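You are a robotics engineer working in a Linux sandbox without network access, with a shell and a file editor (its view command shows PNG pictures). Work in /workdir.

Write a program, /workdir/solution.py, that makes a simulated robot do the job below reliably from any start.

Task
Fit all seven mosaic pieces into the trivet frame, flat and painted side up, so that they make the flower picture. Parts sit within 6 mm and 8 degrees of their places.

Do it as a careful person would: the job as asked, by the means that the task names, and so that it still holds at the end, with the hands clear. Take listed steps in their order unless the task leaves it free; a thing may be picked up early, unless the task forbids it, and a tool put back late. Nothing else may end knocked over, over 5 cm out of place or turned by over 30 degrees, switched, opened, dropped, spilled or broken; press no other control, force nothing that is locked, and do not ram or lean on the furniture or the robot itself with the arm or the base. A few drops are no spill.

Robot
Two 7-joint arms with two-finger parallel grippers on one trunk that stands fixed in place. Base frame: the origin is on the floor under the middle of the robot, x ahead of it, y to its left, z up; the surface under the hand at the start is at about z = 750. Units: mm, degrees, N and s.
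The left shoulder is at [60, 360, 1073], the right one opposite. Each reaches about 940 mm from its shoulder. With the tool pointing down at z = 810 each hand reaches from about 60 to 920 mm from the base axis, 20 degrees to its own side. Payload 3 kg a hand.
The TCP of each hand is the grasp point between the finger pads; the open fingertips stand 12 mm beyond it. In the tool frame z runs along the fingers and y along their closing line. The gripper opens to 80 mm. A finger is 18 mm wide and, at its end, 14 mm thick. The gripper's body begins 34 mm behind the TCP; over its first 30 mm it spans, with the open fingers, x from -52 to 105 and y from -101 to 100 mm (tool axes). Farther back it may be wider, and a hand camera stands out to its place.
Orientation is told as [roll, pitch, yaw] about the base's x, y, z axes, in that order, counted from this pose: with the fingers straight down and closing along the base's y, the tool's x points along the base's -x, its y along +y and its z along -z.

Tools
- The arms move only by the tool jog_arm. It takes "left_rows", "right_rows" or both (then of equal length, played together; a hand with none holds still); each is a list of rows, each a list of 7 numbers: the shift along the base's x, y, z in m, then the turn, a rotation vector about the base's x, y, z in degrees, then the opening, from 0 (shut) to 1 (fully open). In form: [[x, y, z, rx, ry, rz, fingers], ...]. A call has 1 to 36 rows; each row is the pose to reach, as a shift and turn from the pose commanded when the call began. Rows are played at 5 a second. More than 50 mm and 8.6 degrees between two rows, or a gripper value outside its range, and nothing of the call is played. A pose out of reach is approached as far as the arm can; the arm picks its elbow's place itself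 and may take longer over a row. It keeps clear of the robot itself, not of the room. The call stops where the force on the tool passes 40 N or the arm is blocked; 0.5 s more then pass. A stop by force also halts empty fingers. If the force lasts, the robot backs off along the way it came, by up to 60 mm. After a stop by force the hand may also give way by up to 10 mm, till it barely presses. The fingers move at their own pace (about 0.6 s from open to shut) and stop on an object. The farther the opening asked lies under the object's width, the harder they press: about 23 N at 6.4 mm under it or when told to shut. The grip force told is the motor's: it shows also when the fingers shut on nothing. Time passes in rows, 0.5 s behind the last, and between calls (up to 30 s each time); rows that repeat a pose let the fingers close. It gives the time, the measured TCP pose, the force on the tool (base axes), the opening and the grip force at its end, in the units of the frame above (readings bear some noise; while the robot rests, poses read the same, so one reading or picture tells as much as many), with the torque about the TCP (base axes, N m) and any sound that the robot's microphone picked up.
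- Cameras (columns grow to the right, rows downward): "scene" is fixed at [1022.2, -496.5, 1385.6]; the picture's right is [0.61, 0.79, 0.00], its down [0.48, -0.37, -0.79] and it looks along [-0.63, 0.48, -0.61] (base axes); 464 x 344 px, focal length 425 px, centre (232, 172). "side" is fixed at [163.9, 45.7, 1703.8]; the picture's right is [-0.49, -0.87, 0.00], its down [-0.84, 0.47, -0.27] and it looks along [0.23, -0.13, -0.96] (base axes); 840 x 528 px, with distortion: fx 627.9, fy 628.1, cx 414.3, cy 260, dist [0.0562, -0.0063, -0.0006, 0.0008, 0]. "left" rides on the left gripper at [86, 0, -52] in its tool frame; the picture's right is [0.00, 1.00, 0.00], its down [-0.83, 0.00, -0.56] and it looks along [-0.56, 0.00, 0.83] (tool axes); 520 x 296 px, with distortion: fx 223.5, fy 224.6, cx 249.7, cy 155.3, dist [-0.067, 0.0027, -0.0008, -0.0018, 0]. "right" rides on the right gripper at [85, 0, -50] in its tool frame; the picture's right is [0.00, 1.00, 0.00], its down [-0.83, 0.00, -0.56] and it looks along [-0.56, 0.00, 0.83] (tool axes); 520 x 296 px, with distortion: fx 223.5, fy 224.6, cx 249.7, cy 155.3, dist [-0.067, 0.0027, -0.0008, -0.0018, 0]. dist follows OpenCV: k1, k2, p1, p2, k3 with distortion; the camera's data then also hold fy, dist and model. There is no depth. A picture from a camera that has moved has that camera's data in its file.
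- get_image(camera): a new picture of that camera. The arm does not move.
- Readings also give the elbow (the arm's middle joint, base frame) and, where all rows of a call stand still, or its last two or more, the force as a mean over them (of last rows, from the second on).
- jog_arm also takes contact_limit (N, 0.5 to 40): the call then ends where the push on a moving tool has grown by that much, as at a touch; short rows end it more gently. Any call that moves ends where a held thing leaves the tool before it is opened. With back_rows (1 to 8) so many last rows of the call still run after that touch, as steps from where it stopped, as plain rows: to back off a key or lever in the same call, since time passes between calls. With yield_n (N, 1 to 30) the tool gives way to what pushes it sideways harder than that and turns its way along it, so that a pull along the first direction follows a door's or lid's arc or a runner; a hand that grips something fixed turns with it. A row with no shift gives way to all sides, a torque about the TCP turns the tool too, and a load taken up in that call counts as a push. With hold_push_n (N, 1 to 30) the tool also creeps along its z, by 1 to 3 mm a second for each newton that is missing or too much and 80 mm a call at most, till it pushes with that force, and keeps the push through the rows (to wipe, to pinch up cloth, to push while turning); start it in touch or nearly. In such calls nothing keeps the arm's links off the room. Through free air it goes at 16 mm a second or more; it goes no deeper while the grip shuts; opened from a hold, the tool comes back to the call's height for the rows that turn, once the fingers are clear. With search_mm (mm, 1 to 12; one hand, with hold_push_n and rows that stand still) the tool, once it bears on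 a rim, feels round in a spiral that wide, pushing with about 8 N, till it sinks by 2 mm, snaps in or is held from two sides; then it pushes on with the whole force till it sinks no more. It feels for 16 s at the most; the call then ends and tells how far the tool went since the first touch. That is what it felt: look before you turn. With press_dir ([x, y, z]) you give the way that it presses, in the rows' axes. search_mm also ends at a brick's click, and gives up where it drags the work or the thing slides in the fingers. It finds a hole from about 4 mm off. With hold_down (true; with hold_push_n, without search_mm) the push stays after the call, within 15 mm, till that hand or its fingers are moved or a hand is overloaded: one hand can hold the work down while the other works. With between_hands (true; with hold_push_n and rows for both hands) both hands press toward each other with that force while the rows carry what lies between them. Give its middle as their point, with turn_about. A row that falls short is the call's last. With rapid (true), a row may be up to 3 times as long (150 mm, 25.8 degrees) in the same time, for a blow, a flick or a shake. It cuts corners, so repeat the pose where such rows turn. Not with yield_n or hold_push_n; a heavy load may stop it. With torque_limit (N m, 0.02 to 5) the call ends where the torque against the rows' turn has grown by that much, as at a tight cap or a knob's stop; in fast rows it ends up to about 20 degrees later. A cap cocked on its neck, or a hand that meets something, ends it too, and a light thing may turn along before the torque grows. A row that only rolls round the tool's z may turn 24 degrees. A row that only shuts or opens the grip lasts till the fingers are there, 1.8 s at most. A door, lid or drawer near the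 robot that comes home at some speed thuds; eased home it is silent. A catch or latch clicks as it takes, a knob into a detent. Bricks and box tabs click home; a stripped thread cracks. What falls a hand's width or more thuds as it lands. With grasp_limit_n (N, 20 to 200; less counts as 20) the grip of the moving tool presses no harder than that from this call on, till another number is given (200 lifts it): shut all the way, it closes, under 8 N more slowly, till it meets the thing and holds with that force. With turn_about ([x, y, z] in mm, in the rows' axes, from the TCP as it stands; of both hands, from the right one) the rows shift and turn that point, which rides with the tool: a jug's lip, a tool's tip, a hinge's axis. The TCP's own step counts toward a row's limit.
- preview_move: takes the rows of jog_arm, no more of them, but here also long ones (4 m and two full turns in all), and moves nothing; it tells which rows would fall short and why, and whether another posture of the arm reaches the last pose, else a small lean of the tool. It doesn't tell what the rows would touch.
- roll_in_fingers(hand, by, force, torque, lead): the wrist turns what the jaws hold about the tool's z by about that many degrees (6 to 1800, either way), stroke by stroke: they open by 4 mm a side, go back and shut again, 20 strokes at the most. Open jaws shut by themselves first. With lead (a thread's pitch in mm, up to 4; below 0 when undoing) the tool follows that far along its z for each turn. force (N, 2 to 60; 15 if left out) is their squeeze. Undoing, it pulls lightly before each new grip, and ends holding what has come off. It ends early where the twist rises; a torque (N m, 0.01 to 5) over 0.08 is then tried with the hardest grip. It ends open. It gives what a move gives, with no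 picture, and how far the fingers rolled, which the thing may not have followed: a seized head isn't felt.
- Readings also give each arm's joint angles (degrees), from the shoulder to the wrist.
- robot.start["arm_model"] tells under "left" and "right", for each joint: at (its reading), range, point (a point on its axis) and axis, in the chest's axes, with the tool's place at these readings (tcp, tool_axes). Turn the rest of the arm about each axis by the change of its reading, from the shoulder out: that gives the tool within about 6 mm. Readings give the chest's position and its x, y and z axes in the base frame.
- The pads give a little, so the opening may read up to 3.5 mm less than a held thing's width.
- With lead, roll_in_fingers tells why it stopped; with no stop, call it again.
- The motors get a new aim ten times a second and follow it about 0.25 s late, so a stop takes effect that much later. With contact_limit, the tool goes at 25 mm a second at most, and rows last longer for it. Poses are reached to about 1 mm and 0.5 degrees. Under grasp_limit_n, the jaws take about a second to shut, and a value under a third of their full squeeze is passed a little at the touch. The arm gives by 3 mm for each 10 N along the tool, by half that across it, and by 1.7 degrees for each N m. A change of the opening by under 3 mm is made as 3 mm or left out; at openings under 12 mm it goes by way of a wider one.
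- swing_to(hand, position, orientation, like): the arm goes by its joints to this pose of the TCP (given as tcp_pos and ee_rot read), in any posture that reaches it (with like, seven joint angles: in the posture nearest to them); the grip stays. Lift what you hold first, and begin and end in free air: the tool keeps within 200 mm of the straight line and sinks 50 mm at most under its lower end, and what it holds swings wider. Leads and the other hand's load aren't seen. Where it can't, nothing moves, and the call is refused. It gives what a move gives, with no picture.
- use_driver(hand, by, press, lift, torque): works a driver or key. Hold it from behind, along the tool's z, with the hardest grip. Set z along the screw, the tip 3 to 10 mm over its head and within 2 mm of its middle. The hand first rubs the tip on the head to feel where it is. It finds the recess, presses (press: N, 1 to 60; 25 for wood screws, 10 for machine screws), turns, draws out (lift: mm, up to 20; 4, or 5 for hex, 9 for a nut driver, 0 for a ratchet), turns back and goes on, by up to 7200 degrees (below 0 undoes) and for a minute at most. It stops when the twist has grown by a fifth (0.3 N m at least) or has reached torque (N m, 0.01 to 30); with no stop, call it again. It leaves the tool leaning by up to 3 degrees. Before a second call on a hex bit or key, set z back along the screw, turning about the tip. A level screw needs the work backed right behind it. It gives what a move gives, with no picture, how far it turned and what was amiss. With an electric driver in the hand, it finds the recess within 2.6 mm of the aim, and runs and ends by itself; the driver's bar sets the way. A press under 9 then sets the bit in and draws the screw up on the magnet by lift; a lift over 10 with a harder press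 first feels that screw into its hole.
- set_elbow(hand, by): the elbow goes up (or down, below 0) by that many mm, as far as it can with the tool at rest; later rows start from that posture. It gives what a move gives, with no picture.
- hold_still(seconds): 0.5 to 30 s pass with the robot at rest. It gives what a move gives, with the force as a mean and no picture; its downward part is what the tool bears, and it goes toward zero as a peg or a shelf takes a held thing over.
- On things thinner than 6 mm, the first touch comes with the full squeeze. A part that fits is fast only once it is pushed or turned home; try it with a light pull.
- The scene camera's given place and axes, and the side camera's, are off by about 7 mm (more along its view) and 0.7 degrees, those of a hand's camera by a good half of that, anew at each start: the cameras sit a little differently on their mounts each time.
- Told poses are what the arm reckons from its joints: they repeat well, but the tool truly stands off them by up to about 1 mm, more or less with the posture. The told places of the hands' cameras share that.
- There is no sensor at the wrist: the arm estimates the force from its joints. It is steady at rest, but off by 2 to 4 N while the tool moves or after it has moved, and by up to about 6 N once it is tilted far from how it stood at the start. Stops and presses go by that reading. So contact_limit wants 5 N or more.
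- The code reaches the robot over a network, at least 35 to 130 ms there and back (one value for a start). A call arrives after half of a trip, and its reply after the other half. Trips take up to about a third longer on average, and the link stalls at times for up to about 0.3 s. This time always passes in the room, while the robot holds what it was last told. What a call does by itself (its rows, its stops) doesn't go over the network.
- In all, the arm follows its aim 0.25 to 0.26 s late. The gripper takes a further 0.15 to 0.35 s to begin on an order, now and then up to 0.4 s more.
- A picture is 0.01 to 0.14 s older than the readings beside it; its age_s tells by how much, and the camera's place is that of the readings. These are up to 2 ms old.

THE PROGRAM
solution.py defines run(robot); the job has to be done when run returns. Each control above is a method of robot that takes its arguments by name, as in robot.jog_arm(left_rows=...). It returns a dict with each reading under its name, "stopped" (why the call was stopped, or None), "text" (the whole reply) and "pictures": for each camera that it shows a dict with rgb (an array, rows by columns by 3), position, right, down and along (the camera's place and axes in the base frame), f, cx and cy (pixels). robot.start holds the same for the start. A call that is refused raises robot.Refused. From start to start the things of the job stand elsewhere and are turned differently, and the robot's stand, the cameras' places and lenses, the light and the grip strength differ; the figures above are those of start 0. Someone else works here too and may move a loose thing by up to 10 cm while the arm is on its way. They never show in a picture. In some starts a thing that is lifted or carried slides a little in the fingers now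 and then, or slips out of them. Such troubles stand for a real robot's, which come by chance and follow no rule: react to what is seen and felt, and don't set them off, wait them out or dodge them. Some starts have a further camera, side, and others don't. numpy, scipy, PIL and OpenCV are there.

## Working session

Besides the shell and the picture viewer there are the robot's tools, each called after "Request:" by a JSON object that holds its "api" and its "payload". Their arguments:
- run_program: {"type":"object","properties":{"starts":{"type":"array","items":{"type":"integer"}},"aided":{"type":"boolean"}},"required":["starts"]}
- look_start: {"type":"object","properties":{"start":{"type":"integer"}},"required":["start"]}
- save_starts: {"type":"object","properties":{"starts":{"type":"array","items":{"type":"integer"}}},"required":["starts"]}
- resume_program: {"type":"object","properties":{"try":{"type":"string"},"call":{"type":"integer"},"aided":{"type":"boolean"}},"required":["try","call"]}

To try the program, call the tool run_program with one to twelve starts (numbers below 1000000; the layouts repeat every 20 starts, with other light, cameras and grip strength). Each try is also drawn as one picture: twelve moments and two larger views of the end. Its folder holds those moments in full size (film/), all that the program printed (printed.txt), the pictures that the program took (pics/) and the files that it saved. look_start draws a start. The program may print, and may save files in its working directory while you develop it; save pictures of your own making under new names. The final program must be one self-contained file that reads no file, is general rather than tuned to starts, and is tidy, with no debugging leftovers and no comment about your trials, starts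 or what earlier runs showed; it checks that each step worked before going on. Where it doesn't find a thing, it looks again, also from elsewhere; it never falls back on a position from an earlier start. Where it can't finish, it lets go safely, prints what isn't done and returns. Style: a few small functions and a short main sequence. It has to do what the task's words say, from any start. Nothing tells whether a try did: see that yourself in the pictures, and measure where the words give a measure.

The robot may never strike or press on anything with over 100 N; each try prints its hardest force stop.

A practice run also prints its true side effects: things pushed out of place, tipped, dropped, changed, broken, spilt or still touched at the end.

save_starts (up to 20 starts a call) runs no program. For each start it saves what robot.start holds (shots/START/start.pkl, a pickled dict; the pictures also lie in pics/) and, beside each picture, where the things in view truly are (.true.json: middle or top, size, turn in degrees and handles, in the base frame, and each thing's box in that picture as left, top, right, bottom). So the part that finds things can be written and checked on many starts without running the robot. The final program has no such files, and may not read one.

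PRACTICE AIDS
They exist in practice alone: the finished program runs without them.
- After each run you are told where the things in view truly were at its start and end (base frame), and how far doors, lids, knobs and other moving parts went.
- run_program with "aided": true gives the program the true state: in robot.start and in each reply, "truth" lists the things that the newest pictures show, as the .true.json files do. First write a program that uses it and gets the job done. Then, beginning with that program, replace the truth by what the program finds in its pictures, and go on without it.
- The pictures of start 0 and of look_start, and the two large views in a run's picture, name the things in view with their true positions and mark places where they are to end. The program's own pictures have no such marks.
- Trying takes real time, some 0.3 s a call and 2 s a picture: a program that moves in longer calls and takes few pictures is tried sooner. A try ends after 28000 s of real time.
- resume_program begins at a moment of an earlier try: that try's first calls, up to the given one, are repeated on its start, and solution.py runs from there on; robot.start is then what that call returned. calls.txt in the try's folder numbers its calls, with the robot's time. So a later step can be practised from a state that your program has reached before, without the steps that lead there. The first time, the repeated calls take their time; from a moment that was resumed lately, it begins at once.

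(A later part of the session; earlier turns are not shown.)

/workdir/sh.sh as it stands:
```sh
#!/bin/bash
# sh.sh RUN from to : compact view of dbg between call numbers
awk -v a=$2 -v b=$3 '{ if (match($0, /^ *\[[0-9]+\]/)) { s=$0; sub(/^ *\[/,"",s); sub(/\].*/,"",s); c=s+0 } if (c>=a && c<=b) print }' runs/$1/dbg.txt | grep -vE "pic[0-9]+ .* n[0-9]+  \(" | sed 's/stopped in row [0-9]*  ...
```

```bash
cd /workdir && ./sh.sh 022_start109 160 300 | cut -c1-190 | head -130
```

```text
    [161] ease [ 0.   0.2  0.  -0.   0.2  0.3] F [0.2, 0.5, 0.0] w 43.0
    [162] ease [ 0.4  0.2 -0.3 -0.   0.2  0.2] F [-0.3, -0.1, -0.3] w 43.0
    [163] ease [ 0.3  0.  -0.2 -0.   0.2  0.2] F [1.2, 0.9, -0.2] w 43.0
    [164] ease [ 0.3 -0.5  0.5  0.3 -0.2 -0.3] F [0.2, 1.1, 0.8] w 43.0
    [165] ease [-0.2 -0.2  0.5  0.3 -0.2 -0.3] F [1.0, -1.3, 1.5] w 43.0
[167] EXAMINE leaves
    pic44 leaves        0.95/0.91 n282 [-0.7 -0.4  1.9  0.6  1.7  0.3] (744.1,-54.7,771.8 yaw -75.1 tilt 1.7)
    pic45 leaves        0.99/0.98 n293 [ 0.3 -0.3  0.   0.5  0.5  0.4] (745.1,-54.7,769.9 yaw -75.1 tilt 0.8)
    -> (745.1,-54.7,769.9 yaw -75.1 tilt 0.8) seated [-0.3  1.1 -0.1  0.8  0.3  0.1]
    pic46 trivet frame  0.99/0.97 n1028 [-0.5  0.6 -0.2  0.   0.2 -0.3] (777.5,-96.3,761.8 yaw -75.4 tilt 0.2)
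    pic46 leaves        0.98/0.97 n290 [-0.1 -0.   0.4  0.   0.  -0.3] (745.0,-54.7,770.4 yaw -75.3 tilt 0.0)
    pic46 side petals   0.97/0.92 n341 [-0.   0.  -0.2 -0.   0.  -0. ] (814.9,-137.4,769.8 yaw -75.5 tilt 0.0)
    pic46 three dots    0.99/0.98 n346 [ 0.1  0.   0.2 -0.   0.1 -0. ] (749.5,-147.4,770.2 yaw -75.5 tilt 0.1)
    pic46 two dots      1.00/1.00 n341 [ 0. -0. -0.  0.  0. -0.] (804.6,-44.9,770.0 yaw -75.6 tilt 0.1)
    enclose [0. 0.] frame err []
    LAID leave[-0.2  0.   0.1] side [ 0.8  0.  -0. ] three[ 0.7 -0.5 -0.1] two d[-0.4  0.9 -0.2] strays []
[173] t=320.9 GRASP top petals right cost 52.8 w 57.3 grip (-5.6,3.4,9.9 yaw 58.3 tilt 15.0) to place
    pic47 top petals    0.90/0.92 n275 [-0.8 -0.1 -1.4 -0.3  2.1  0.6] (681.4,189.6,762.6 yaw -6.4 tilt 0.7)
    [177] ease [ 0.5  0.1  0.2 -0.   0.  -0. ] F [0.0, 0.8, 1.5] w 65.0
    width 56.2 25.9 yaw 52
    pic48 top petals    0.93/0.86 n272 [ 1.2 -0.2 -0.7 -0.3 -0.4 -0.4] (826.4,-93.2,789.9 yaw -75.6 tilt 0.6)
    follow [-0.   0.5  0.2]
    entry [0.2 0.1 0. ] gap 0.9 2.3
    entry [ 0.1 -1.5  0. ] gap 2.5 1.8
    [183] ease [ 0.1 -0.  -0.2 -0.1  0.   0.2] F [-0.8, 0.0, 0.5] w 56.2
    [184] ease [ 0.3  0.4 -0.3 -0.1  0.   0.2] F [0.0, 0.3, 0.4] w 56.2
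    [185] ease [-0.2  0.3  0.3  0.1 -0.2 -0.2] F [0.1, 0.1, -0.9] w 56.2
[187] EXAMINE top petals
    pic49 top petals    0.94/0.88 n289 [-0.8  0.1 -4.5 -2.7  0.5  0. ] (823.4,-92.0,771.0 yaw -75.5 tilt 2.6)
    pic50 top petals    0.95/0.90 n292 [-1.5  0.  -6.2 -1.9  1.9  0. ] (822.6,-92.0,769.3 yaw -75.5 tilt 2.5)
    -> (822.6,-92.0,769.3 yaw -75.5 tilt 2.5) seated [-3.1 -0.1 -0.7 -1.9  1.7 -0.2]
    pic51 trivet frame  0.98/0.95 n1274 [-1.2 -1.7  0.3 -0.2  0.2  0.2] (776.2,-97.5,762.3 yaw -75.0 tilt 0.3)
    pic51 top petals    0.95/0.88 n290 [-0.3 -1.3 -0.2 -0.  -0.   0.2] (822.3,-93.3,769.8 yaw -75.3 tilt 0.0)
    pic51 leaves        0.98/0.97 n291 [ 0.  0.  0. -0.  0. -0.] (743.5,-56.1,770.0 yaw -75.0 tilt 0.0)
    pic51 side petals   0.98/0.95 n345 [ 0.  -0.  -0.1 -0.1  0.  -0. ] (814.0,-138.3,769.9 yaw -75.1 tilt 0.1)
    pic51 three dots    0.99/0.98 n312 [ 0.1  0.   0.3 -0.   0.1 -0.1] (748.7,-148.8,770.3 yaw -75.2 tilt 0.1)
    pic51 two dots      0.98/0.96 n335 [ 0.   0.1 -0.5 -0.1 -0.   0.1] (803.0,-45.8,769.5 yaw -75.1 tilt 0.1)
    enclose [0. 0.] frame err []
    LAID leave[-0.3  0.1  0.1] side [ 0.8  0.  -0. ] three[ 0.7 -0.4 -0.1] two d[-0.5  1.  -0.1] strays ['top petals']
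!!! SLIDE top petals (822.3,-93.3,769.8 yaw -75.3 tilt 0.0) [3.7 0.3]
    [198] stop: None [-26.4   1.2   9.6  11.   -8.2 -57.2] [0.4, 0.6, 0.0] w 0.0
!!! The left hand didn't get there: it fell short.
[207] SURVEY 
    trivet frame (778.5,-95.8,762.0 yaw -75.3 tilt 0.0) 
    stem (780.0,-303.4,762.0 yaw 88.3 tilt 0.0) 
    flower centre (668.9,-340.3,762.0 yaw 113.0 tilt 0.0) 
    top petals (829.1,-88.6,762.0 yaw -78.5 tilt 0.0) ['leaves', 'side petals', 'three dots', 'two dots']
[207] EXAMINE top petals
    pic56 top petals    0.94/0.87 n288 [-5.7 -3.3  8.3 -1.8  0.6  3. ] (823.3,-91.9,770.3 yaw -75.5 tilt 1.9)
    pic57 top petals    0.94/0.88 n289 [-6.3 -3.4  7.3 -1.3  1.6  3. ] (822.7,-92.0,769.3 yaw -75.5 tilt 2.1)
    -> (822.7,-92.0,769.3 yaw -75.5 tilt 2.1) seated [-4.1 -0.  -0.7 -1.4  1.6 -0.2]
    pic58 trivet frame  0.99/0.98 n1292 [-2.1 -1.5 -0.1 -0.3  0.3  0.3] (776.4,-97.3,761.9 yaw -75.0 tilt 0.4)
    pic58 top petals    0.95/0.88 n290 [-0.2 -1.1 -0.2 -0.  -0.   0.2] (822.5,-93.1,769.8 yaw -75.2 tilt 0.0)
    pic58 leaves        0.99/0.98 n293 [ 0.   0.   0.1  0.   0.  -0. ] (743.7,-55.9,770.1 yaw -75.0 tilt 0.0)
    pic58 side petals   0.98/0.96 n346 [ 0.   0.   0.  -0.1  0.  -0. ] (814.2,-138.1,770.0 yaw -75.1 tilt 0.1)
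    pic58 three dots    0.99/0.98 n312 [ 0.1  0.   0.4 -0.1  0.1  0. ] (748.9,-148.6,770.4 yaw -75.1 tilt 0.1)
    pic58 two dots      0.98/0.95 n334 [ 0.   0.  -0.4 -0.1 -0.  -0. ] (803.2,-45.6,769.6 yaw -75.1 tilt 0.1)
    enclose [0. 0.] frame err []
    LAID leave[-0.3  0.   0.1] side [ 0.8 -0.  -0. ] three[ 0.7 -0.4 -0.1] two d[-0.5  1.  -0.1] strays ['top petals']
!!! SLIDE top petals (822.5,-93.1,769.8 yaw -75.2 tilt 0.0) [3.7 0.3]
    [218] stop: None [-24.2  -0.4   8.6  11.4  -8.2 -55.1] [0.9, -0.6, 0.7] w 0.0
!!! The left hand didn't get there: it fell short.
[227] SURVEY 
    trivet frame (778.0,-96.1,762.0 yaw -75.3 tilt 0.0) 
    stem (779.5,-303.3,762.0 yaw 88.4 tilt 0.0) 
    flower centre (668.4,-340.3,762.0 yaw 112.9 tilt 0.0) 
    top petals (828.5,-88.9,762.0 yaw -78.6 tilt 0.0) ['leaves', 'side petals', 'three dots', 'two dots']
[227] EXAMINE top petals
    pic63 top petals    0.94/0.89 n288 [-5.4 -3.1  8.4 -2.1  0.5  3.1] (823.1,-92.0,770.4 yaw -75.5 tilt 2.2)
    pic64 top petals    0.94/0.87 n288 [-5.9 -3.4  7.  -1.5  1.6  3.2] (822.6,-92.3,769.0 yaw -75.4 tilt 2.2)
    -> (823.1,-92.0,770.4 yaw -75.5 tilt 2.2) seated [-3.2  0.2  0.4 -2.1  0.4 -0.1]
    pic65 trivet frame  0.98/0.96 n1285 [-1.7 -1.4  0.  -0.3  0.3  0.3] (776.3,-97.5,762.0 yaw -75.1 tilt 0.4)
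    pic65 top petals    0.96/0.90 n293 [-0.7 -1.2 -0.2 -0.  -0.   0.2] (822.4,-93.2,769.8 yaw -75.3 tilt 0.0)
    pic65 leaves        0.99/0.99 n294 [ 0.   0.1  0.  -0.   0.   0. ] (743.6,-56.0,770.0 yaw -75.0 tilt 0.0)
    pic65 side petals   0.98/0.96 n346 [ 0.   0.  -0.  -0.1  0.   0. ] (814.1,-138.2,770.0 yaw -75.1 tilt 0.1)
    pic65 three dots    1.00/0.99 n316 [ 0.   0.   0.3 -0.1  0.1 -0. ] (748.8,-148.7,770.3 yaw -75.2 tilt 0.1)
    pic65 two dots      0.98/0.96 n335 [ 0.   0.1 -0.6 -0.1 -0.   0. ] (803.1,-45.7,769.4 yaw -75.1 tilt 0.1)
    enclose [0. 0.] frame err []
    LAID leave[-0.3  0.1  0.1] side [ 0.8  0.  -0. ] three[ 0.7 -0.4 -0.1] two d[-0.5  1.  -0. ] strays ['top petals']
!!! SLIDE top petals (822.4,-93.2,769.8 yaw -75.3 tilt 0.0) [3.8 0.3]
    [238] stop: None [-27.1   0.3   9.   11.5  -8.2 -57.7] [1.7, -1.7, 1.6] w 0.0
!!! The left hand didn't get there: it fell short.
[247] SURVEY 
    trivet frame (778.5,-95.6,762.0 yaw -75.3 tilt 0.0) 
    stem (780.0,-302.9,762.0 yaw 88.4 tilt 0.0) 
    flower centre (669.0,-339.8,762.0 yaw 113.0 tilt 0.0) 
    top petals (829.0,-88.3,762.0 yaw -78.4 tilt 0.0) ['leaves', 'side petals', 'three dots', 'two dots']
[247] EXAMINE top petals
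    pic70 top petals    0.94/0.88 n289 [-5.9 -4.2  8.  -1.9  0.6  3. ] (823.1,-92.5,770.0 yaw -75.5 tilt 2.0)
    pic71 top petals    0.94/0.88 n289 [-6.6 -3.9  7.  -1.7  1.9  3. ] (822.4,-92.2,769.0 yaw -75.4 tilt 2.6)
    -> (823.1,-92.5,770.0 yaw -75.5 tilt 2.0) seated [-3.8 -0.7 -0.  -2.   0.5 -0.2]
    pic72 trivet frame  0.99/0.97 n1281 [-2.6 -1.9  0.  -0.3  0.2  0.3] (776.0,-97.5,762.0 yaw -75.1 tilt 0.4)
    pic72 top petals    0.95/0.89 n291 [-0.9 -0.8 -0.2 -0.  -0.   0.2] (822.1,-93.3,769.8 yaw -75.3 tilt 0.0)
    pic72 leaves        0.98/0.96 n289 [ 0.   0.   0.1 -0.   0.   0. ] (743.3,-56.0,770.1 yaw -75.0 tilt 0.0)
    pic72 side petals   0.98/0.94 n344 [ 0.   0.   0.  -0.1  0.  -0. ] (813.8,-138.2,770.0 yaw -75.1 tilt 0.1)
    pic72 three dots    0.99/0.98 n309 [ 0.  -0.   0.3 -0.   0.1 -0. ] (748.4,-148.7,770.3 yaw -75.2 tilt 0.1)
    pic72 two dots      0.98/0.96 n335 [ 0.   0.  -0.5 -0.1 -0.  -0.1] (802.8,-45.7,769.5 yaw -75.1 tilt 0.1)
    enclose [0.1 0. ] frame err []
    LAID leave[-0.3  0.   0.1] side [ 0.7 -0.  -0. ] three[ 0.7 -0.5 -0.1] two d[-0.5  1.  -0.1] strays ['top petals']
!!! SLIDE top petals (822.1,-93.3,769.8 yaw -75.3 tilt 0.0) [3.8 0.2]
    [258] stop: None [-26.5  -0.4   9.2  11.5  -8.5 -57.7] [1.0, 0.4, 0.8] w 0.0
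!!! The left hand didn't get there: it fell short.
[267] SURVEY 
    trivet frame (778.4,-95.5,762.0 yaw -75.3 tilt 0.0) 
    stem (779.9,-302.9,762.0 yaw 88.5 tilt 0.0) 
    flower centre (668.9,-339.8,762.0 yaw 112.9 tilt 0.0) 
    top petals (828.9,-88.3,762.0 yaw -78.5 tilt 0.0) ['leaves', 'side petals', 'three dots', 'two dots']
[267] EXAMINE top petals
    pic77 top petals    0.95/0.90 n291 [-5.9 -3.8  7.9 -1.8  0.5  3.1] (823.0,-92.0,769.9 yaw -75.5 tilt 1.9)
    pic78 top petals    0.95/0.88 n290 [-6.2 -3.9  7.1 -1.3  1.5  3. ] (822.7,-92.2,769.1 yaw -75.5 tilt 2.0)
    -> (823.0,-92.0,769.9 yaw -75.5 tilt 1.9) seated [-3.7 -0.3 -0.1 -1.8  0.5 -0.1]
    pic79 trivet frame  0.98/0.96 n1278 [-1.  -0.8 -0.7 -0.1  0.3 -0.1] (777.4,-96.4,761.3 yaw -75.4 tilt 0.3)
    pic79 top petals    0.95/0.88 n290 [ 0.6 -0.4 -0.3 -0.  -0.  -0.2] (823.6,-92.4,769.7 yaw -75.6 tilt 0.0)
    pic79 leaves        0.98/0.97 n290 [ 0.1 -0.1  0.4  0.   0.   0. ] (745.0,-54.8,770.4 yaw -75.3 tilt 0.0)
    pic79 side petals   0.98/0.96 n346 [ 0.   0.  -0.1 -0.   0.   0. ] (814.9,-137.3,769.9 yaw -75.4 tilt 0.0)
    pic79 three dots    0.99/0.99 n347 [ 0.  -0.   0.2 -0.   0.1  0. ] (749.5,-147.4,770.2 yaw -75.5 tilt 0.1)
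    pic79 two dots      0.97/0.93 n331 [ 0.   0.  -0.4 -0.1 -0.  -0.1] (804.6,-44.7,769.6 yaw -75.6 tilt 0.1)
    enclose [0.1 0. ] frame err []
    LAID leave[-0.2  0.1  0.1] side [ 0.7 -0.   0. ] three[ 0.7 -0.5 -0.1] two d[-0.5  0.9 -0.2] strays ['top petals']
!!! SLIDE top petals (823.6,-92.4,769.7 yaw -75.6 tilt 0.0) [3.8 0.2]
    [280] stop: None [-55.1  65.1  29.6  -0.1  -0.1  -0.2] [1.2, -0.6, 1.0] w 0.0
!!! The left hand didn't get there: it fell short.
[289] SURVEY 
    trivet frame (778.5,-95.4,762.0 yaw -75.3 tilt 0.0) 
    stem (780.0,-302.8,762.0 yaw 88.5 tilt 0.0) 
    flower centre (669.0,-339.8,762.0 yaw 112.8 tilt 0.0) 
    top petals (829.0,-88.2,762.0 yaw -78.5 tilt 0.0) ['leaves', 'side petals', 'three dots', 'two dots']
[289] EXAMINE top petals
    pic84 top petals    0.94/0.88 n288 [-5.8 -3.8  8.3 -2.1  0.4  3. ] (823.2,-91.9,770.3 yaw -75.5 tilt 2.2)
    pic85 top petals    0.95/0.89 n290 [-6.3 -4.1  6.9 -1.4  1.6  3.1] (822.7,-92.2,768.9 yaw -75.5 tilt 2.2)
```

```bash
cd /workdir && ./sh.sh 022_start149 135 310 | cut -c1-190 | head -190
```

```text
    [135] ease [ 0.2 -0.6  0.5 -0.1 -0.  -0.1] F [-0.4, -3.3, 1.0] w 43.1
[137] EXAMINE leaves
    pic35 leaves        0.96/0.98 n283 [-1.3  0.1  1.9  0.6  1.5 -0.1] (739.6,-54.4,771.7 yaw -75.6 tilt 1.6)
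    -> (739.6,-54.4,771.7 yaw -75.6 tilt 1.6) NOT SEATED [-1.6  1.1  1.7  0.5  1.5 -0.3]
    pic36 trivet frame  0.98/0.97 n1024 [-1.   1.4 -0.6  0.2  0.2 -0.2] (772.7,-95.3,761.4 yaw -75.5 tilt 0.3)
    pic36 leaves        0.99/0.99 n293 [ 0.7  0.8  0.6  0.2  0.  -0.1] (740.3,-53.6,770.6 yaw -75.7 tilt 0.2)
    pic36 side petals   0.97/0.93 n342 [ 0.1  0.  -0.5 -0.   0.1 -0. ] (809.5,-136.4,769.5 yaw -75.2 tilt 0.1)
    pic36 three dots    0.99/0.97 n344 [ 0.  -0.1 -0.  -0.   0.  -0.1] (744.8,-146.4,770.0 yaw -75.5 tilt 0.0)
    pic36 two dots      1.00/1.00 n341 [-0.  -0.2  0.4  0.2  0.1  0. ] (799.9,-44.1,770.4 yaw -75.6 tilt 0.2)
    enclose [0. 0.] frame err []
    LAID leave[-0.3  0.1 -0.2] side [ 0.6 -0.6  0.3] three[ 0.8 -0.4  0. ] two d[-0.2  0.9 -0.1] strays []
[141] t=244.6 GRASP top petals right cost 52.4 w 57.3 grip (-5.6,3.4,9.9 yaw 58.3 tilt 15.0) to place
    pic37 top petals    0.88/0.90 n269 [-0.2 -0.2 -1.1  0.1  2.   0.7] (680.1,189.3,762.8 yaw -6.5 tilt 0.7)
    [145] ease [-0.1  0.3 -0.2  0.2 -0.1  0. ] F [-0.6, -0.5, 0.1] w 65.1
    width 56.4 20.3 yaw 52
    pic38 top petals    0.93/0.86 n264 [ 0.5 -0.9 -0.5 -0.1 -0.7 -0.2] (821.5,-92.3,788.8 yaw -75.6 tilt 0.7)
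    follow [ 0.4 -0.2  0.1]
    entry [0.5 0.2 0. ] gap 0.8 2.3
    entry [ 0.2 -1.7  0. ] gap 2.7 1.6
    [151] ease [-0.2 -0.2  0.3  0.  -0.2  0.2] F [-0.7, -0.2, -1.3] w 56.4
    [152] ease [ 0.1 -0.3  0.3  0.  -0.2  0.3] F [0.1, -1.2, -1.2] w 56.4
    [153] ease [-0.2  0.   0.2  0.2  0.1 -0.1] F [0.6, -1.6, -0.2] w 56.4
[155] EXAMINE top petals
    pic39 top petals    0.94/0.89 n287 [-0.5  0.6 -3.9 -3.1 -0.3 -0.2] (819.0,-91.7,771.5 yaw -75.6 tilt 2.9)
    pic40 top petals    0.94/0.89 n289 [-1.1  0.5 -5.7 -1.9  1.9 -0.1] (818.5,-91.8,769.7 yaw -75.6 tilt 2.7)
    -> (818.5,-91.8,769.7 yaw -75.6 tilt 2.7) NOT SEATED [-2.9 -0.  -0.3 -1.8  2.  -0.2]
    pic41 trivet frame  0.98/0.95 n1298 [ 0.4  0.  -0.3 -0.   0.1  1.2] (773.5,-95.5,761.7 yaw -74.2 tilt 0.1)
    pic41 leaves        0.99/0.98 n293 [0.1 0.1 0.1 0.  0.  0. ] (740.2,-54.5,770.1 yaw -74.4 tilt 0.0)
    pic41 side petals   0.98/0.96 n346 [-0.1 -0.1 -0.3 -0.1  0.   0.1] (811.2,-135.9,769.7 yaw -73.8 tilt 0.1)
    pic41 three dots    0.99/0.98 n334 [ 0.1 -0.1 -0.  -0.1  0.   0. ] (746.9,-147.4,770.0 yaw -74.2 tilt 0.1)
    pic41 two dots      1.00/0.99 n340 [ 0.   0.2 -0.5 -0.1 -0.   0.1] (799.5,-43.5,769.5 yaw -74.2 tilt 0.1)
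    enclose [0. 0.] frame err []
    LAID leave[-0.4  0.2 -0.2] side [ 0.7 -0.7  0.3] three[ 0.9 -0.4  0. ] two d[-0.4  0.9 -0. ] strays ['top petals']
!!! SLIDE top petals (818.5,-91.8,769.7 yaw -75.6 tilt 2.7) [4.8 1.5]
    [166] stop: None [-22.7   0.6   7.1   8.5  -6.8 -45.1] [1.3, -0.9, -1.2] w 0.0
!!! The left hand didn't get there: it fell short.
[175] SURVEY 
    trivet frame (774.4,-95.7,762.0 yaw -75.4 tilt 0.0) 
    top petals (821.7,-91.0,767.7 yaw -79.0 tilt 7.0) 
    stem (778.3,-304.0,762.0 yaw 88.2 tilt 0.0) 
    flower centre (666.9,-340.6,762.0 yaw 112.8 tilt 0.0) ['leaves', 'side petals', 'three dots', 'two dots']
[175] EXAMINE top petals
    pic46 top petals    0.93/0.86 n285 [-2.8 -0.8  3.3  1.5  5.6  3.3] (819.0,-91.9,771.0 yaw -75.6 tilt 2.6)
    pic47 top petals    0.94/0.87 n287 [-3.  -0.8  2.3  2.2  7.   3.4] (818.7,-91.8,770.0 yaw -75.5 tilt 2.3)
    -> (818.7,-91.8,770.0 yaw -75.5 tilt 2.3) seated [-4.   0.2  0.  -1.9  1.2 -0.1]
    pic48 trivet frame  0.99/0.98 n1322 [-1.7  0.6 -0.4  0.2  0.3 -0. ] (772.7,-95.1,761.6 yaw -75.4 tilt 0.3)
    pic48 top petals    0.95/0.90 n292 [ 0.4  0.2 -0.3 -0.1 -0.1 -0.4] (819.1,-91.5,769.7 yaw -75.9 tilt 0.1)
    pic48 leaves        0.99/0.99 n293 [-0.  -0.2  0.6  0.2  0.1 -0.1] (740.3,-53.6,770.6 yaw -75.7 tilt 0.2)
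    pic48 side petals   0.97/0.96 n343 [ 0.1  0.  -0.4 -0.   0.1 -0.1] (809.5,-136.3,769.6 yaw -75.2 tilt 0.1)
    pic48 three dots    0.99/0.98 n344 [ 0.  -0.  -0.1  0.   0.   0. ] (744.9,-146.4,769.9 yaw -75.4 tilt 0.0)
    pic48 two dots      0.98/0.97 n335 [ 0.  -0.  -0.   0.  -0.1 -0.2] (799.8,-43.7,770.0 yaw -75.6 tilt 0.1)
    enclose [0. 0.] frame err []
    LAID leave[-0.2  0.1 -0.3] side [ 0.7 -0.7  0.3] three[ 0.9 -0.4  0. ] two d[-0.4  0.9 -0.2] strays ['top petals']
[184] t=333.7 GRASP top petals right cost 64.0 w 41.7 grip (-0.2,-1.8,9.3 yaw -7.1 tilt 30.0) to place
    pic49 top petals    0.95/0.92 n291 [-0.6 -0.   1.5  3.1 -3.4  0.2] (818.4,-91.6,771.2 yaw -75.7 tilt 4.6)
    [189] ease [-0.4 -0.3  0.  -0.  -0.2 -0. ] F [-0.6, 0.6, 0.8] w 49.9
    width 40.3 21.0 yaw -82
    pic50 top petals    0.96/0.63 n212 [-1.  -0.2 -1.1 -2.2  3.4 -0.1] (820.5,-92.0,788.5 yaw -75.9 tilt 4.2)
    follow [-0.4 -0.  -0.1]
    entry [ 0.3  0.1 -0. ] gap 0.9 2.4
    entry [ 0.1 -1.7 -0. ] gap 2.7 1.7
    [195] ease [ 0.6  0.1  0.2  0.1  0.  -0.2] F [-1.0, -0.4, 0.4] w 40.3
    [196] ease [-0.2 -0.1  0.3  0.1  0.  -0.2] F [-1.4, -0.4, 1.2] w 40.3
    [197] ease [-0.3  0.1 -0.   0.1  0.  -0.2] F [-0.6, -0.4, 0.5] w 40.3
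    [198] ease [-0.5  0.2 -0.8  0.   0.1  0.2] F [-2.9, -0.8, -0.2] w 40.3
    [199] ease [0.4 0.7 1.1 0.2 0.  0.3] F [-3.2, -0.4, 1.5] w 40.3
[201] EXAMINE top petals
    pic51 top petals    0.93/0.89 n285 [ 0.4 -0.8 -0.1 -0.1  0.6 -0.6] (823.0,-91.2,770.3 yaw -75.9 tilt 0.7)
    pic52 top petals    0.94/0.92 n289 [ 0.2 -0.7  0.5 -1.2 -0.4 -0.4] (822.8,-91.1,770.9 yaw -75.7 tilt 1.1)
    -> (822.8,-91.1,770.9 yaw -75.7 tilt 1.1) seated [ 2.2  0.4  0.9 -1.  -0.4 -0.1]
    pic53 trivet frame  0.99/0.98 n1211 [ 1.4  0.5 -0.6  0.2  0.3  0.2] (773.8,-94.7,761.4 yaw -75.4 tilt 0.4)
    pic53 top petals    0.95/0.90 n291 [-0.  -0.2  0.3  0.  -0.1 -0.2] (822.8,-91.4,770.3 yaw -75.9 tilt 0.1)
    pic53 leaves        1.00/1.00 n295 [-0.  -0.1  0.6  0.2  0.1  0.1] (741.3,-53.3,770.6 yaw -75.5 tilt 0.2)
    pic53 side petals   0.97/0.93 n343 [-0.  -0.  -0.3 -0.   0.1  0. ] (810.6,-135.8,769.7 yaw -75.1 tilt 0.1)
    pic53 three dots    0.99/0.99 n347 [ 0.  -0.  -0.  -0.   0.  -0.1] (746.0,-146.0,770.0 yaw -75.4 tilt 0.0)
    pic53 two dots      1.00/1.00 n340 [-0.  -0.3  0.2  0.1  0.1  0.2] (800.8,-43.5,770.2 yaw -75.4 tilt 0.1)
    enclose [0. 0.] frame err []
    LAID top p[ 0.6  0.6 -0.6] leave[-0.1  0.  -0.1] side [ 0.7 -0.7  0.3] three[ 0.9 -0.4 -0.1] two d[-0.1  0.9  0. ] strays []
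[209] t=380.7 GRASP stem right cost 12.7 w 41.4 grip (6.0,4.4,6.5 yaw -180.0 tilt 0.0) to place
    pic54 stem          0.99/0.99 n321 [ 0.5  0.4 -0.6 -0.3 -0.1  0.4] (778.8,-303.6,761.4 yaw 88.6 tilt 0.4)
    [214] ease [ 0.4 -0.2 -0.1  0.1  0.1  0. ] F [-0.7, 0.3, 0.3] w 49.0
    width 40.6 21.1 yaw -91
    pic55 stem          0.64/0.67 n164 [-0.3  1.7  0.5  0.7  0.1  6.5] (722.1,-90.5,790.4 yaw -69.2 tilt 0.6)
    pic56 stem          0.93/0.82 n250 [-2.3  1.4  0.1 -0.1  0.9  6.4] (718.6,-97.3,789.9 yaw -9.2 tilt 0.9)
    follow [ 0.1 -0.1  0.1]
    entry [ 0.1 -0.3 -0.1] gap 0.6 2.3
    entry [ 0.5  1.5 -0. ] gap 2.5 1.3
    [223] ease [-0.1  0.2  0.   0.1  0.2 -0. ] F [-0.8, -0.2, -0.4] w 39.4
    [224] ease [ 0.  -0.3 -0.2  0.1  0.2 -0.1] F [-0.4, -0.4, 0.8] w 39.4
    [225] ease [ 0.1  0.  -0.1  0.1  0.2 -0.1] F [0.3, 0.8, -0.2] w 39.4
    [226] ease [ 0.8  0.  -0.2  0.1  0.1 -0.1] F [2.4, 0.3, -0.1] w 39.4
    [227] ease [ 0.1  0.8  0.5  0.1  0.1 -0.1] F [1.4, 1.7, -0.3] w 39.4
[229] EXAMINE stem
    pic57 stem          0.95/0.89 n306 [-0.8 -1.2 -0.7  0.6 -0.2 -0. ] (720.1,-92.8,769.1 yaw -75.4 tilt 0.7)
    pic58 stem          0.98/0.95 n316 [-1.3 -1.6 -0.5  0.3  0.4 -0.2] (719.6,-93.2,769.3 yaw -75.6 tilt 0.6)
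    -> (719.6,-93.2,769.3 yaw -75.6 tilt 0.6) seated [-2.7 -1.1 -0.7  0.4  0.4 -0.3]
    pic59 trivet frame  0.96/0.93 n913 [-2.4 -0.4 -0.9  0.   0.4  0. ] (771.5,-95.2,761.1 yaw -75.3 tilt 0.4)
    pic59 stem          0.97/0.94 n314 [-0.2 -0.   0.3  0.1  0.1  0.2] (719.5,-93.2,770.3 yaw -75.4 tilt 0.1)
    pic59 top petals    0.95/0.91 n291 [-0.1 -0.1  0.1  0.  -0.   0.4] (820.3,-91.8,770.1 yaw -75.4 tilt 0.0)
    pic59 leaves        0.98/0.96 n289 [ 0.2 -0.1  0.5  0.1  0.  -0.1] (739.1,-53.9,770.5 yaw -75.5 tilt 0.1)
    pic59 side petals   0.97/0.94 n343 [-0.1  0.  -0.4 -0.1  0.   0.2] (808.2,-136.2,769.6 yaw -74.8 tilt 0.1)
    pic59 three dots    0.99/0.99 n347 [-0.  -0.   0.1 -0.1  0.   0.2] (743.8,-146.6,770.1 yaw -75.2 tilt 0.1)
    pic59 two dots      1.00/1.00 n341 [-0.1 -0.2 -0.1  0.   0.1 -0.1] (798.3,-44.2,769.9 yaw -75.4 tilt 0.1)
    enclose [0. 0.] frame err []
    LAID stem[ 0.6 -0.6 -0.1] top p[ 0.7  0.4 -0.1] leave[ 0.   0.2 -0.2] side [ 0.7 -0.8  0.5] three[ 0.9 -0.4  0.1] two d[ 0.   0.7 -0.1] strays []
[235] t=420.6 GRASP flower centre right cost 28.7 w 57.6 grip (-0.9,0.9,8.0 yaw -134.6 tilt 0.0) to place
    pic60 flower centre 0.88/0.87 n272 [ 1.5 -0.3 -0.4  0.5 -0.2 -0. ] (668.4,-340.9,761.6 yaw 112.8 tilt 0.6)
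    [240] ease [ 0.2  0.3 -0.2 -0.   0.   0.1] F [-0.7, -0.7, 1.4] w 66.0
    width 56.7 20.9 yaw -22
    [242] stop: the held thing left the tool; the commanded pose is now the [-0.2  0.1  0.4 -0.   0.   0.1] [-0.1, -0.2, -0.9] w 46.8
!!! The right hand didn't get there: the held thing left the tool; the commanded pose is now the measured one.
[255] SURVEY 
    trivet frame (773.2,-94.7,762.0 yaw -75.2 tilt 0.0) 
    flower centre (656.3,-336.0,762.0 yaw 112.5 tilt 0.0) ['stem', 'top petals', 'leaves', 'side petals', 'three dots', 'two dots']
    pic65 trivet frame  0.97/0.95 n1512 [-1.5  0.  -0.7  0.2  0.3 -0. ] (771.6,-94.7,761.3 yaw -75.3 tilt 0.4)
    pic65 stem          0.98/0.96 n317 [-0.  -0.1  0.2  0.1  0.1  0.1] (719.6,-92.8,770.2 yaw -75.3 tilt 0.1)
    pic65 top petals    0.94/0.90 n288 [-0.  -0.1  0.1  0.  -0.1 -0.2] (820.5,-91.4,770.1 yaw -75.5 tilt 0.1)
    pic65 leaves        0.98/0.96 n289 [-0.  -0.   0.4  0.1  0.  -0.1] (739.2,-53.5,770.4 yaw -75.6 tilt 0.2)
    pic65 side petals   0.97/0.94 n343 [ 0.   0.  -0.5 -0.   0.1 -0.1] (808.4,-135.7,769.5 yaw -74.9 tilt 0.1)
    pic65 three dots    0.99/0.99 n346 [-0.   0.  -0.1 -0.   0.  -0.1] (743.9,-146.0,769.9 yaw -75.2 tilt 0.0)
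    pic65 two dots      1.00/1.00 n340 [ 0.  -0.1  0.   0.1  0.  -0.1] (798.5,-43.7,770.0 yaw -75.5 tilt 0.1)
    enclose [0. 0.] frame err []
    LAID stem[ 0.6 -0.6 -0.1] top p[ 0.8  0.4 -0.3] leave[ 0.   0.1 -0.3] side [ 0.7 -0.8  0.4] three[ 0.9 -0.4  0. ] two d[ 0.1  0.7 -0.2] strays []
[257] t=462.4 GRASP flower centre right cost 31.9 w 52.8 grip (4.1,-0.2,8.0 yaw 162.1 tilt 0.0) to place
    pic66 flower centre 0.16/0.19 n49 [-10.  -26.9   0.4  -3.3   9.2 -72.1] (646.4,-362.9,762.4 yaw 40.2 tilt 9.2)
    pic67 flower centre 0.14/0.19 n43 [-15.9 -18.7   4.4  12.1  -6.  -42.2] (640.5,-354.6,766.4 yaw 70.1 tilt 13.2)
!!! The flower centre isn't seen where it was expected.
[272] SURVEY 
    trivet frame (772.9,-95.1,762.0 yaw -75.2 tilt 0.0) 
    flower centre (623.8,-380.9,762.0 yaw 112.7 tilt 0.0) ['stem', 'top petals', 'leaves', 'side petals', 'three dots', 'two dots']
    pic72 trivet frame  0.97/0.96 n1916 [-1.6  0.2 -0.5  0.2  0.2 -0. ] (771.3,-94.8,761.5 yaw -75.2 tilt 0.3)
    pic72 stem          0.98/0.96 n318 [ 0.  -0.   0.1  0.1  0.  -0.1] (719.3,-93.0,770.1 yaw -75.4 tilt 0.1)
    pic72 top petals    0.94/0.90 n289 [-0.  -0.   0.1  0.  -0.1 -0. ] (820.1,-91.6,770.1 yaw -75.6 tilt 0.1)
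    pic72 leaves        0.97/0.96 n288 [ 0.  -0.   0.3  0.1  0.  -0. ] (738.8,-53.6,770.3 yaw -75.6 tilt 0.1)
    pic72 side petals   0.98/0.96 n346 [-0.  -0.  -0.5 -0.   0.1  0. ] (808.1,-135.9,769.5 yaw -74.8 tilt 0.1)
    pic72 three dots    0.98/0.98 n342 [-0.  -0.  -0.2  0.   0.  -0. ] (743.6,-146.3,769.8 yaw -75.2 tilt 0.0)
    pic72 two dots      1.00/1.00 n340 [-0.  -0.1 -0.   0.1  0.1 -0. ] (798.1,-43.9,770.0 yaw -75.5 tilt 0.1)
    enclose [0. 0.] frame err []
    LAID stem[ 0.7 -0.6 -0.1] top p[ 0.8  0.3 -0.3] leave[ 0.1  0.1 -0.4] side [ 0.7 -0.8  0.4] three[ 1.  -0.5  0. ] two d[ 0.2  0.7 -0.2] strays []
[274] t=495.9 GRASP flower centre right cost 31.7 w 52.6 grip (-0.1,-1.3,8.0 yaw 173.6 tilt 0.0) to place
    pic73 flower centre 0.87/0.81 n267 [ 1.6 -1.8 -0.5 -0.1 -0.1 -0.3] (625.5,-382.7,761.5 yaw 112.5 tilt 0.1)
    pic74 flower centre 0.87/0.86 n268 [ 1.8 -1.6 -0.6  0.5 -0.3 -0. ] (625.6,-382.5,761.4 yaw 112.7 tilt 0.6)
    [281] ease [-0.1 -0.1 -0.1 -0.2 -0.1  0.2] F [0.8, -0.3, 0.9] w 61.1
    width 52.1 21.4 yaw -74
    pic75 flower centre 0.43/0.68 n122 [-0.5  0.2  0.6  0.4 -0.3  0.1] (770.1,-96.6,790.7 yaw -75.0 tilt 0.6)
    pic76 flower centre 0.74/0.46 n210 [-1.1  0.3  0.4  0.2 -0.  -0.1] (768.7,-95.6,790.6 yaw -15.6 tilt 0.0)
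    follow [ 0.3 -0.   0.1]
    entry [ 0.5 -0.4 -0.3] gap 31.0 1.8
    entry [ 0.4 -0.3 -0.1] gap 31.0 1.7
    [290] ease [-0.3  0.   0.1  0.1  0.  -0.1] F [-0.3, 0.1, -0.6] w 52.1
    [291] ease [-0.4 -0.   0.2  0.1  0.  -0.3] F [0.0, -0.1, -0.6] w 52.1
    [292] ease [-0.4  0.3 -0.3  0.1  0.   0.2] F [-1.0, -1.1, -1.6] w 52.1
[294] EXAMINE flower centre
    pic77 flower centre 0.89/0.86 n274 [-0.2 -0.6 -5.6 -0.3  0.1  0.4] (769.7,-98.1,769.3 yaw -74.6 tilt 0.3)
    pic78 flower centre 0.89/0.85 n274 [-0.5 -0.7 -6.  -0.1  0.1  0.3] (769.4,-98.2,768.9 yaw -74.7 tilt 0.2)
    pic79 flower centre 0.89/0.88 n273 [ 0.4 -0.7 -6.2  0.2 -0.1  0.6] (770.3,-98.2,768.7 yaw -74.5 tilt 0.4)
    pic80 flower centre 0.85/0.77 n262 [-1.1 -1.4 -6.4  0.6  0.5  0.1] (768.8,-98.9,768.5 yaw -74.9 tilt 0.9)
    -> (770.3,-98.2,768.7 yaw -74.5 tilt 0.4) seated [-0.1 -0.9 -1.3  0.4 -0.1  0.7]
    pic81 trivet frame  0.97/0.95 n1894 [-0.1 -0.2 -0.4 -0.2  0.2 -0.1] (771.5,-95.1,761.6 yaw -75.3 tilt 0.2)
    pic81 flower centre 0.84/0.82 n259 [-0.9 -0.7 -0.4  0.1 -0.  -0.1] (769.5,-98.9,769.6 yaw -74.6 tilt 0.1)
    pic81 stem          0.97/0.93 n313 [-0.   0.1  0.1  0.  -0.  -0.2] (719.4,-93.1,770.1 yaw -75.5 tilt 0.0)
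    pic81 top petals    0.94/0.89 n288 [ 0.1  0.1  0.2  0.  -0.   0.3] (820.4,-91.9,770.2 yaw -75.3 tilt 0.0)
    pic81 leaves        0.98/0.97 n289 [0.  0.  0.1 0.  0.  0.1] (739.1,-53.8,770.1 yaw -75.5 tilt 0.0)
    pic81 side petals   0.99/0.98 n348 [-0.1 -0.1 -0.4 -0.1 -0.   0. ] (808.1,-136.3,769.6 yaw -74.8 tilt 0.1)
    pic81 three dots    0.99/0.98 n340 [-0.1 -0.1 -0.1 -0.  -0.   0.1] (743.6,-146.6,769.9 yaw -75.2 tilt 0.0)
    pic81 two dots      1.00/1.00 n341 [-0.  -0.1 -0.3  0.   0.   0.1] (798.3,-44.3,769.7 yaw -75.4 tilt 0.0)
    enclose [ 0.  -0.1] frame err []
    LAID flowe[ 1.  -1.2  0.7] stem[ 0.5 -0.6 -0.3] top p[ 0.7  0.5 -0. ] leave[-0.1  0.1 -0.3] side [ 0.7 -1.   0.4] three[ 1.  -0.6  0.1] two d[ 0.1  0.7 -0.1] strays [
!!! The mosaic is complete.
!!! real 506 cpu 78 pictures 82
```

Request:
{"api": "look_start", "payload": {"start": 9}}

```text
clock: 0.0
left_tcp_pos: [480.1, 70.7, 1042.4]
left_ee_rot: [0.0, 0.1, 0.0]
left_contact_force: [0.0, 0.0, 0.0]
left_wrist_torque: [0.0, 0.0, 0.0]
left_width: 79.9
left_gripper_force: 0.0
left_joint angles: [26.6, -4.6, 7.8, 128.3, 0.8, 56.3, 34.0]
left_elbow: [105.0, 324.9, 1394.9]
right_tcp_pos: [446.2, -329.6, 1006.9]
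right_ee_rot: [0.0, -0.1, 0.0]
right_contact_force: [0.0, 0.0, 0.0]
right_wrist_torque: [0.0, 0.0, 0.0]
right_width: 79.9
right_gripper_force: 0.1
right_joint angles: [-0.1, -23.3, 4.6, 152.9, 2.4, 50.2, 2.6]
right_elbow: [11.0, -353.0, 1395.9]
chest position: [0.1, -0.1, 1072.9]
chest axes: [[1.0, -0.0002, 0.0], [0.0002, 1.0, 0.0], [0.0, 0.0, 1.0]]
pictures: runs/023_start9/pics/000_scene.png, runs/023_start9/pics/000_right.png, runs/023_start9/pics/000_left.png, runs/023_start9/pics/000_side.png
```

```bash
cd /workdir && cat t_plan.py; ./sh.sh 022_start129 0 400 | grep -E "GRASP|LAID" | cut -c1-170; ls; ls shots | head -30
```

```text
from t_vis import *
import types
np.set_printoptions(suppress=True,precision=1,linewidth=220)
def mock(s):
    st=pickle.load(open(f'shots/{s}/start.pkl','rb'));b=Bench(types.SimpleNamespace(start=st));b.poses=truth(s);b.set_frame(b.poses[FRAME])
    b.origin=b.poses[FRAME][:2,3]
    b.zone=hull([footprint(n,p) for n,p in b.poses.items()]);return b
def show(b,n,p):
    g=PARTS[n].grips;G=g.poses[p.grip]
    return f"{n[:5]}:{'LR'[p.arm]} c{p.cost:.0f} p{tilt_of(G):.0f}"+(f" ->{p.target[:2,3].round()}" if p.target is not None else f" d{b.drops(n)[p.grip]:.1f}")
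if __name__=="__main__":
  import main,sys
  if sys.argv[1:]: main.LEEWAY=float(sys.argv[1])
  for s in (list(map(int,sys.argv[2:])) or range(20)):
    t=time.time();b=mock(s);out=[]
    for k in range(20):
        if not b.loose():break
        tg,sw=plan_frame(b)
        if not np.allclose(tg,b.poses[FRAME]):
            for n in in_the_way(b,sw):
                p=plan_aside(b,n,0,[sw]);out.append('ASIDE '+show(b,n,p));b.poses[n]=p.target
            p=cheapest(b.taking(FRAME)+b.efforts(FRAME,tg));out.append(f'DRAG {(tg-b.poses[FRAME])[:2,3]} c{p.cost:.0f}');b.poses[FRAME]=tg
        if k==0:
            back=pose_at(86-.563*175,0,.826*175-52)
            out.append(' '.join(''.join('2' if h.effort(pose_at(*b.poses[FRAME][:3,3],y*h.side,28)@back)<np.inf else '1' if h.effort(pose_at(*b.poses[FRAME][:3,3],y*h.side,20)@back)<np.inf else '.' for y in (45,0,-45,-90,-135)) for h in b.hands))
        n=b.loose()[0];p=plan_piece(b,n);out.append(show(b,n,p))
        if p.cost==np.inf: break
        if p.target is not None: b.poses[n]=p.target
        else:
            b.note(n,snug(b,n));assert n in b.laid
    print(s,round(time.time()-t),' | '.join(out))
    LAID strays []
[47] t=105.7 GRASP trivet frame right cost 0.0 w 12.5 grip (-0.0,-72.8,9.3 yaw 180.0 tilt 0.0) to place
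    LAID strays []
[56] t=122.3 GRASP two dots right cost 13.7 w 50.4 grip (2.3,-14.0,6.5 yaw 90.0 tilt 0.0) to place
    LAID two d[0.9 0.5 1.2] strays []
[76] t=151.2 GRASP three dots right cost 2.1 w 60.2 grip (3.6,-3.6,6.5 yaw -135.1 tilt 0.0) to place
    LAID three[ 0.9 -0.6 -0.1] two d[1.  0.5 1.2] strays []
[96] t=179.9 GRASP side petals right cost 7.0 w 44.1 grip (-4.9,0.0,6.5 yaw -90.0 tilt 0.0) to place
    LAID side [ 0.8  0.  -0.2] three[ 0.8 -0.5 -0.1] two d[1.  0.5 1.2] strays []
[118] t=209.5 GRASP leaves right cost 1.0 w 43.9 grip (4.6,0.0,6.5 yaw 90.0 tilt 0.0) to place
    LAID leave[-0.7  0.4 -0.1] side [ 0.7  0.1 -0.2] three[ 0.9 -0.6 -0.1] two d[1.  0.5 1.2] strays []
[147] t=251.7 GRASP top petals right cost 53.0 w 57.3 grip (-5.6,3.4,9.9 yaw 58.3 tilt 15.0) to place
    LAID top p[ 1.3 -1.2  0.2] leave[-0.7  0.4 -0.1] side [ 0.8  0.1 -0.2] three[ 0.9 -0.5 -0.1] two d[1.  0.6 1.1] strays []
[171] t=294.7 GRASP stem right cost 12.6 w 41.4 grip (6.0,4.4,6.5 yaw 0.0 tilt 0.0) to place
    LAID stem[-0.4 -0.6  0. ] top p[ 1.3 -1.2  0.2] leave[-0.6  0.4 -0.1] side [ 0.8  0.1 -0.2] three[ 0.8 -0.5 -0.1] two d[1.  0.6 1. ] strays []
[195] t=330.5 GRASP flower centre right cost 29.3 w 57.6 grip (-0.9,0.9,8.0 yaw -134.6 tilt 0.0) to place
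    LAID flowe[ 0.4 -0.2 -0.3] stem[-0.4 -0.5 -0. ] top p[ 1.4 -1.1  0.2] leave[-0.6  0.5 -0.1] side [ 0.8  0.1 -0.2] three[ 0.8 -0.4 -0.1] two d[ 0.8  0.3 -0.2] strays [
asm0.pkl
asm0.py
ba0.pkl
ba0.py
brief.sh
cal_shots.pkl
chroma.py
debug.txt
dev.py
draw.py
e20.py
e21.py
e22.py
ed.py
edit1.py
edit2.py
explib.py
fitmodel.py
inject.txt
lg.py
lst.py
main.py
main_v1.py
main_v2.py
main_v3.py
main_v4.py
model1.pkl
mont.py
part1_backup.py
part2.py
part3.txt
pics
runlib_survey.py
runs
sh.sh
shots
solution.py
start0
t_align.py
t_align2.py
t_align3.py
t_far.py
t_follow.py
t_frame.py
t_frame2.py
t_plan.py
t_prof.py
t_reach.py
t_rel.py
t_relay.py
t_res.py
t_rim.py
t_rim2.py
t_rim3.py
t_rim4.py
t_vis.py
test_slide.txt
tex0.py
v
0
1
10
11
12
13
14
15
16
17
18
19
2
3
4
5
6
7
8
9
```

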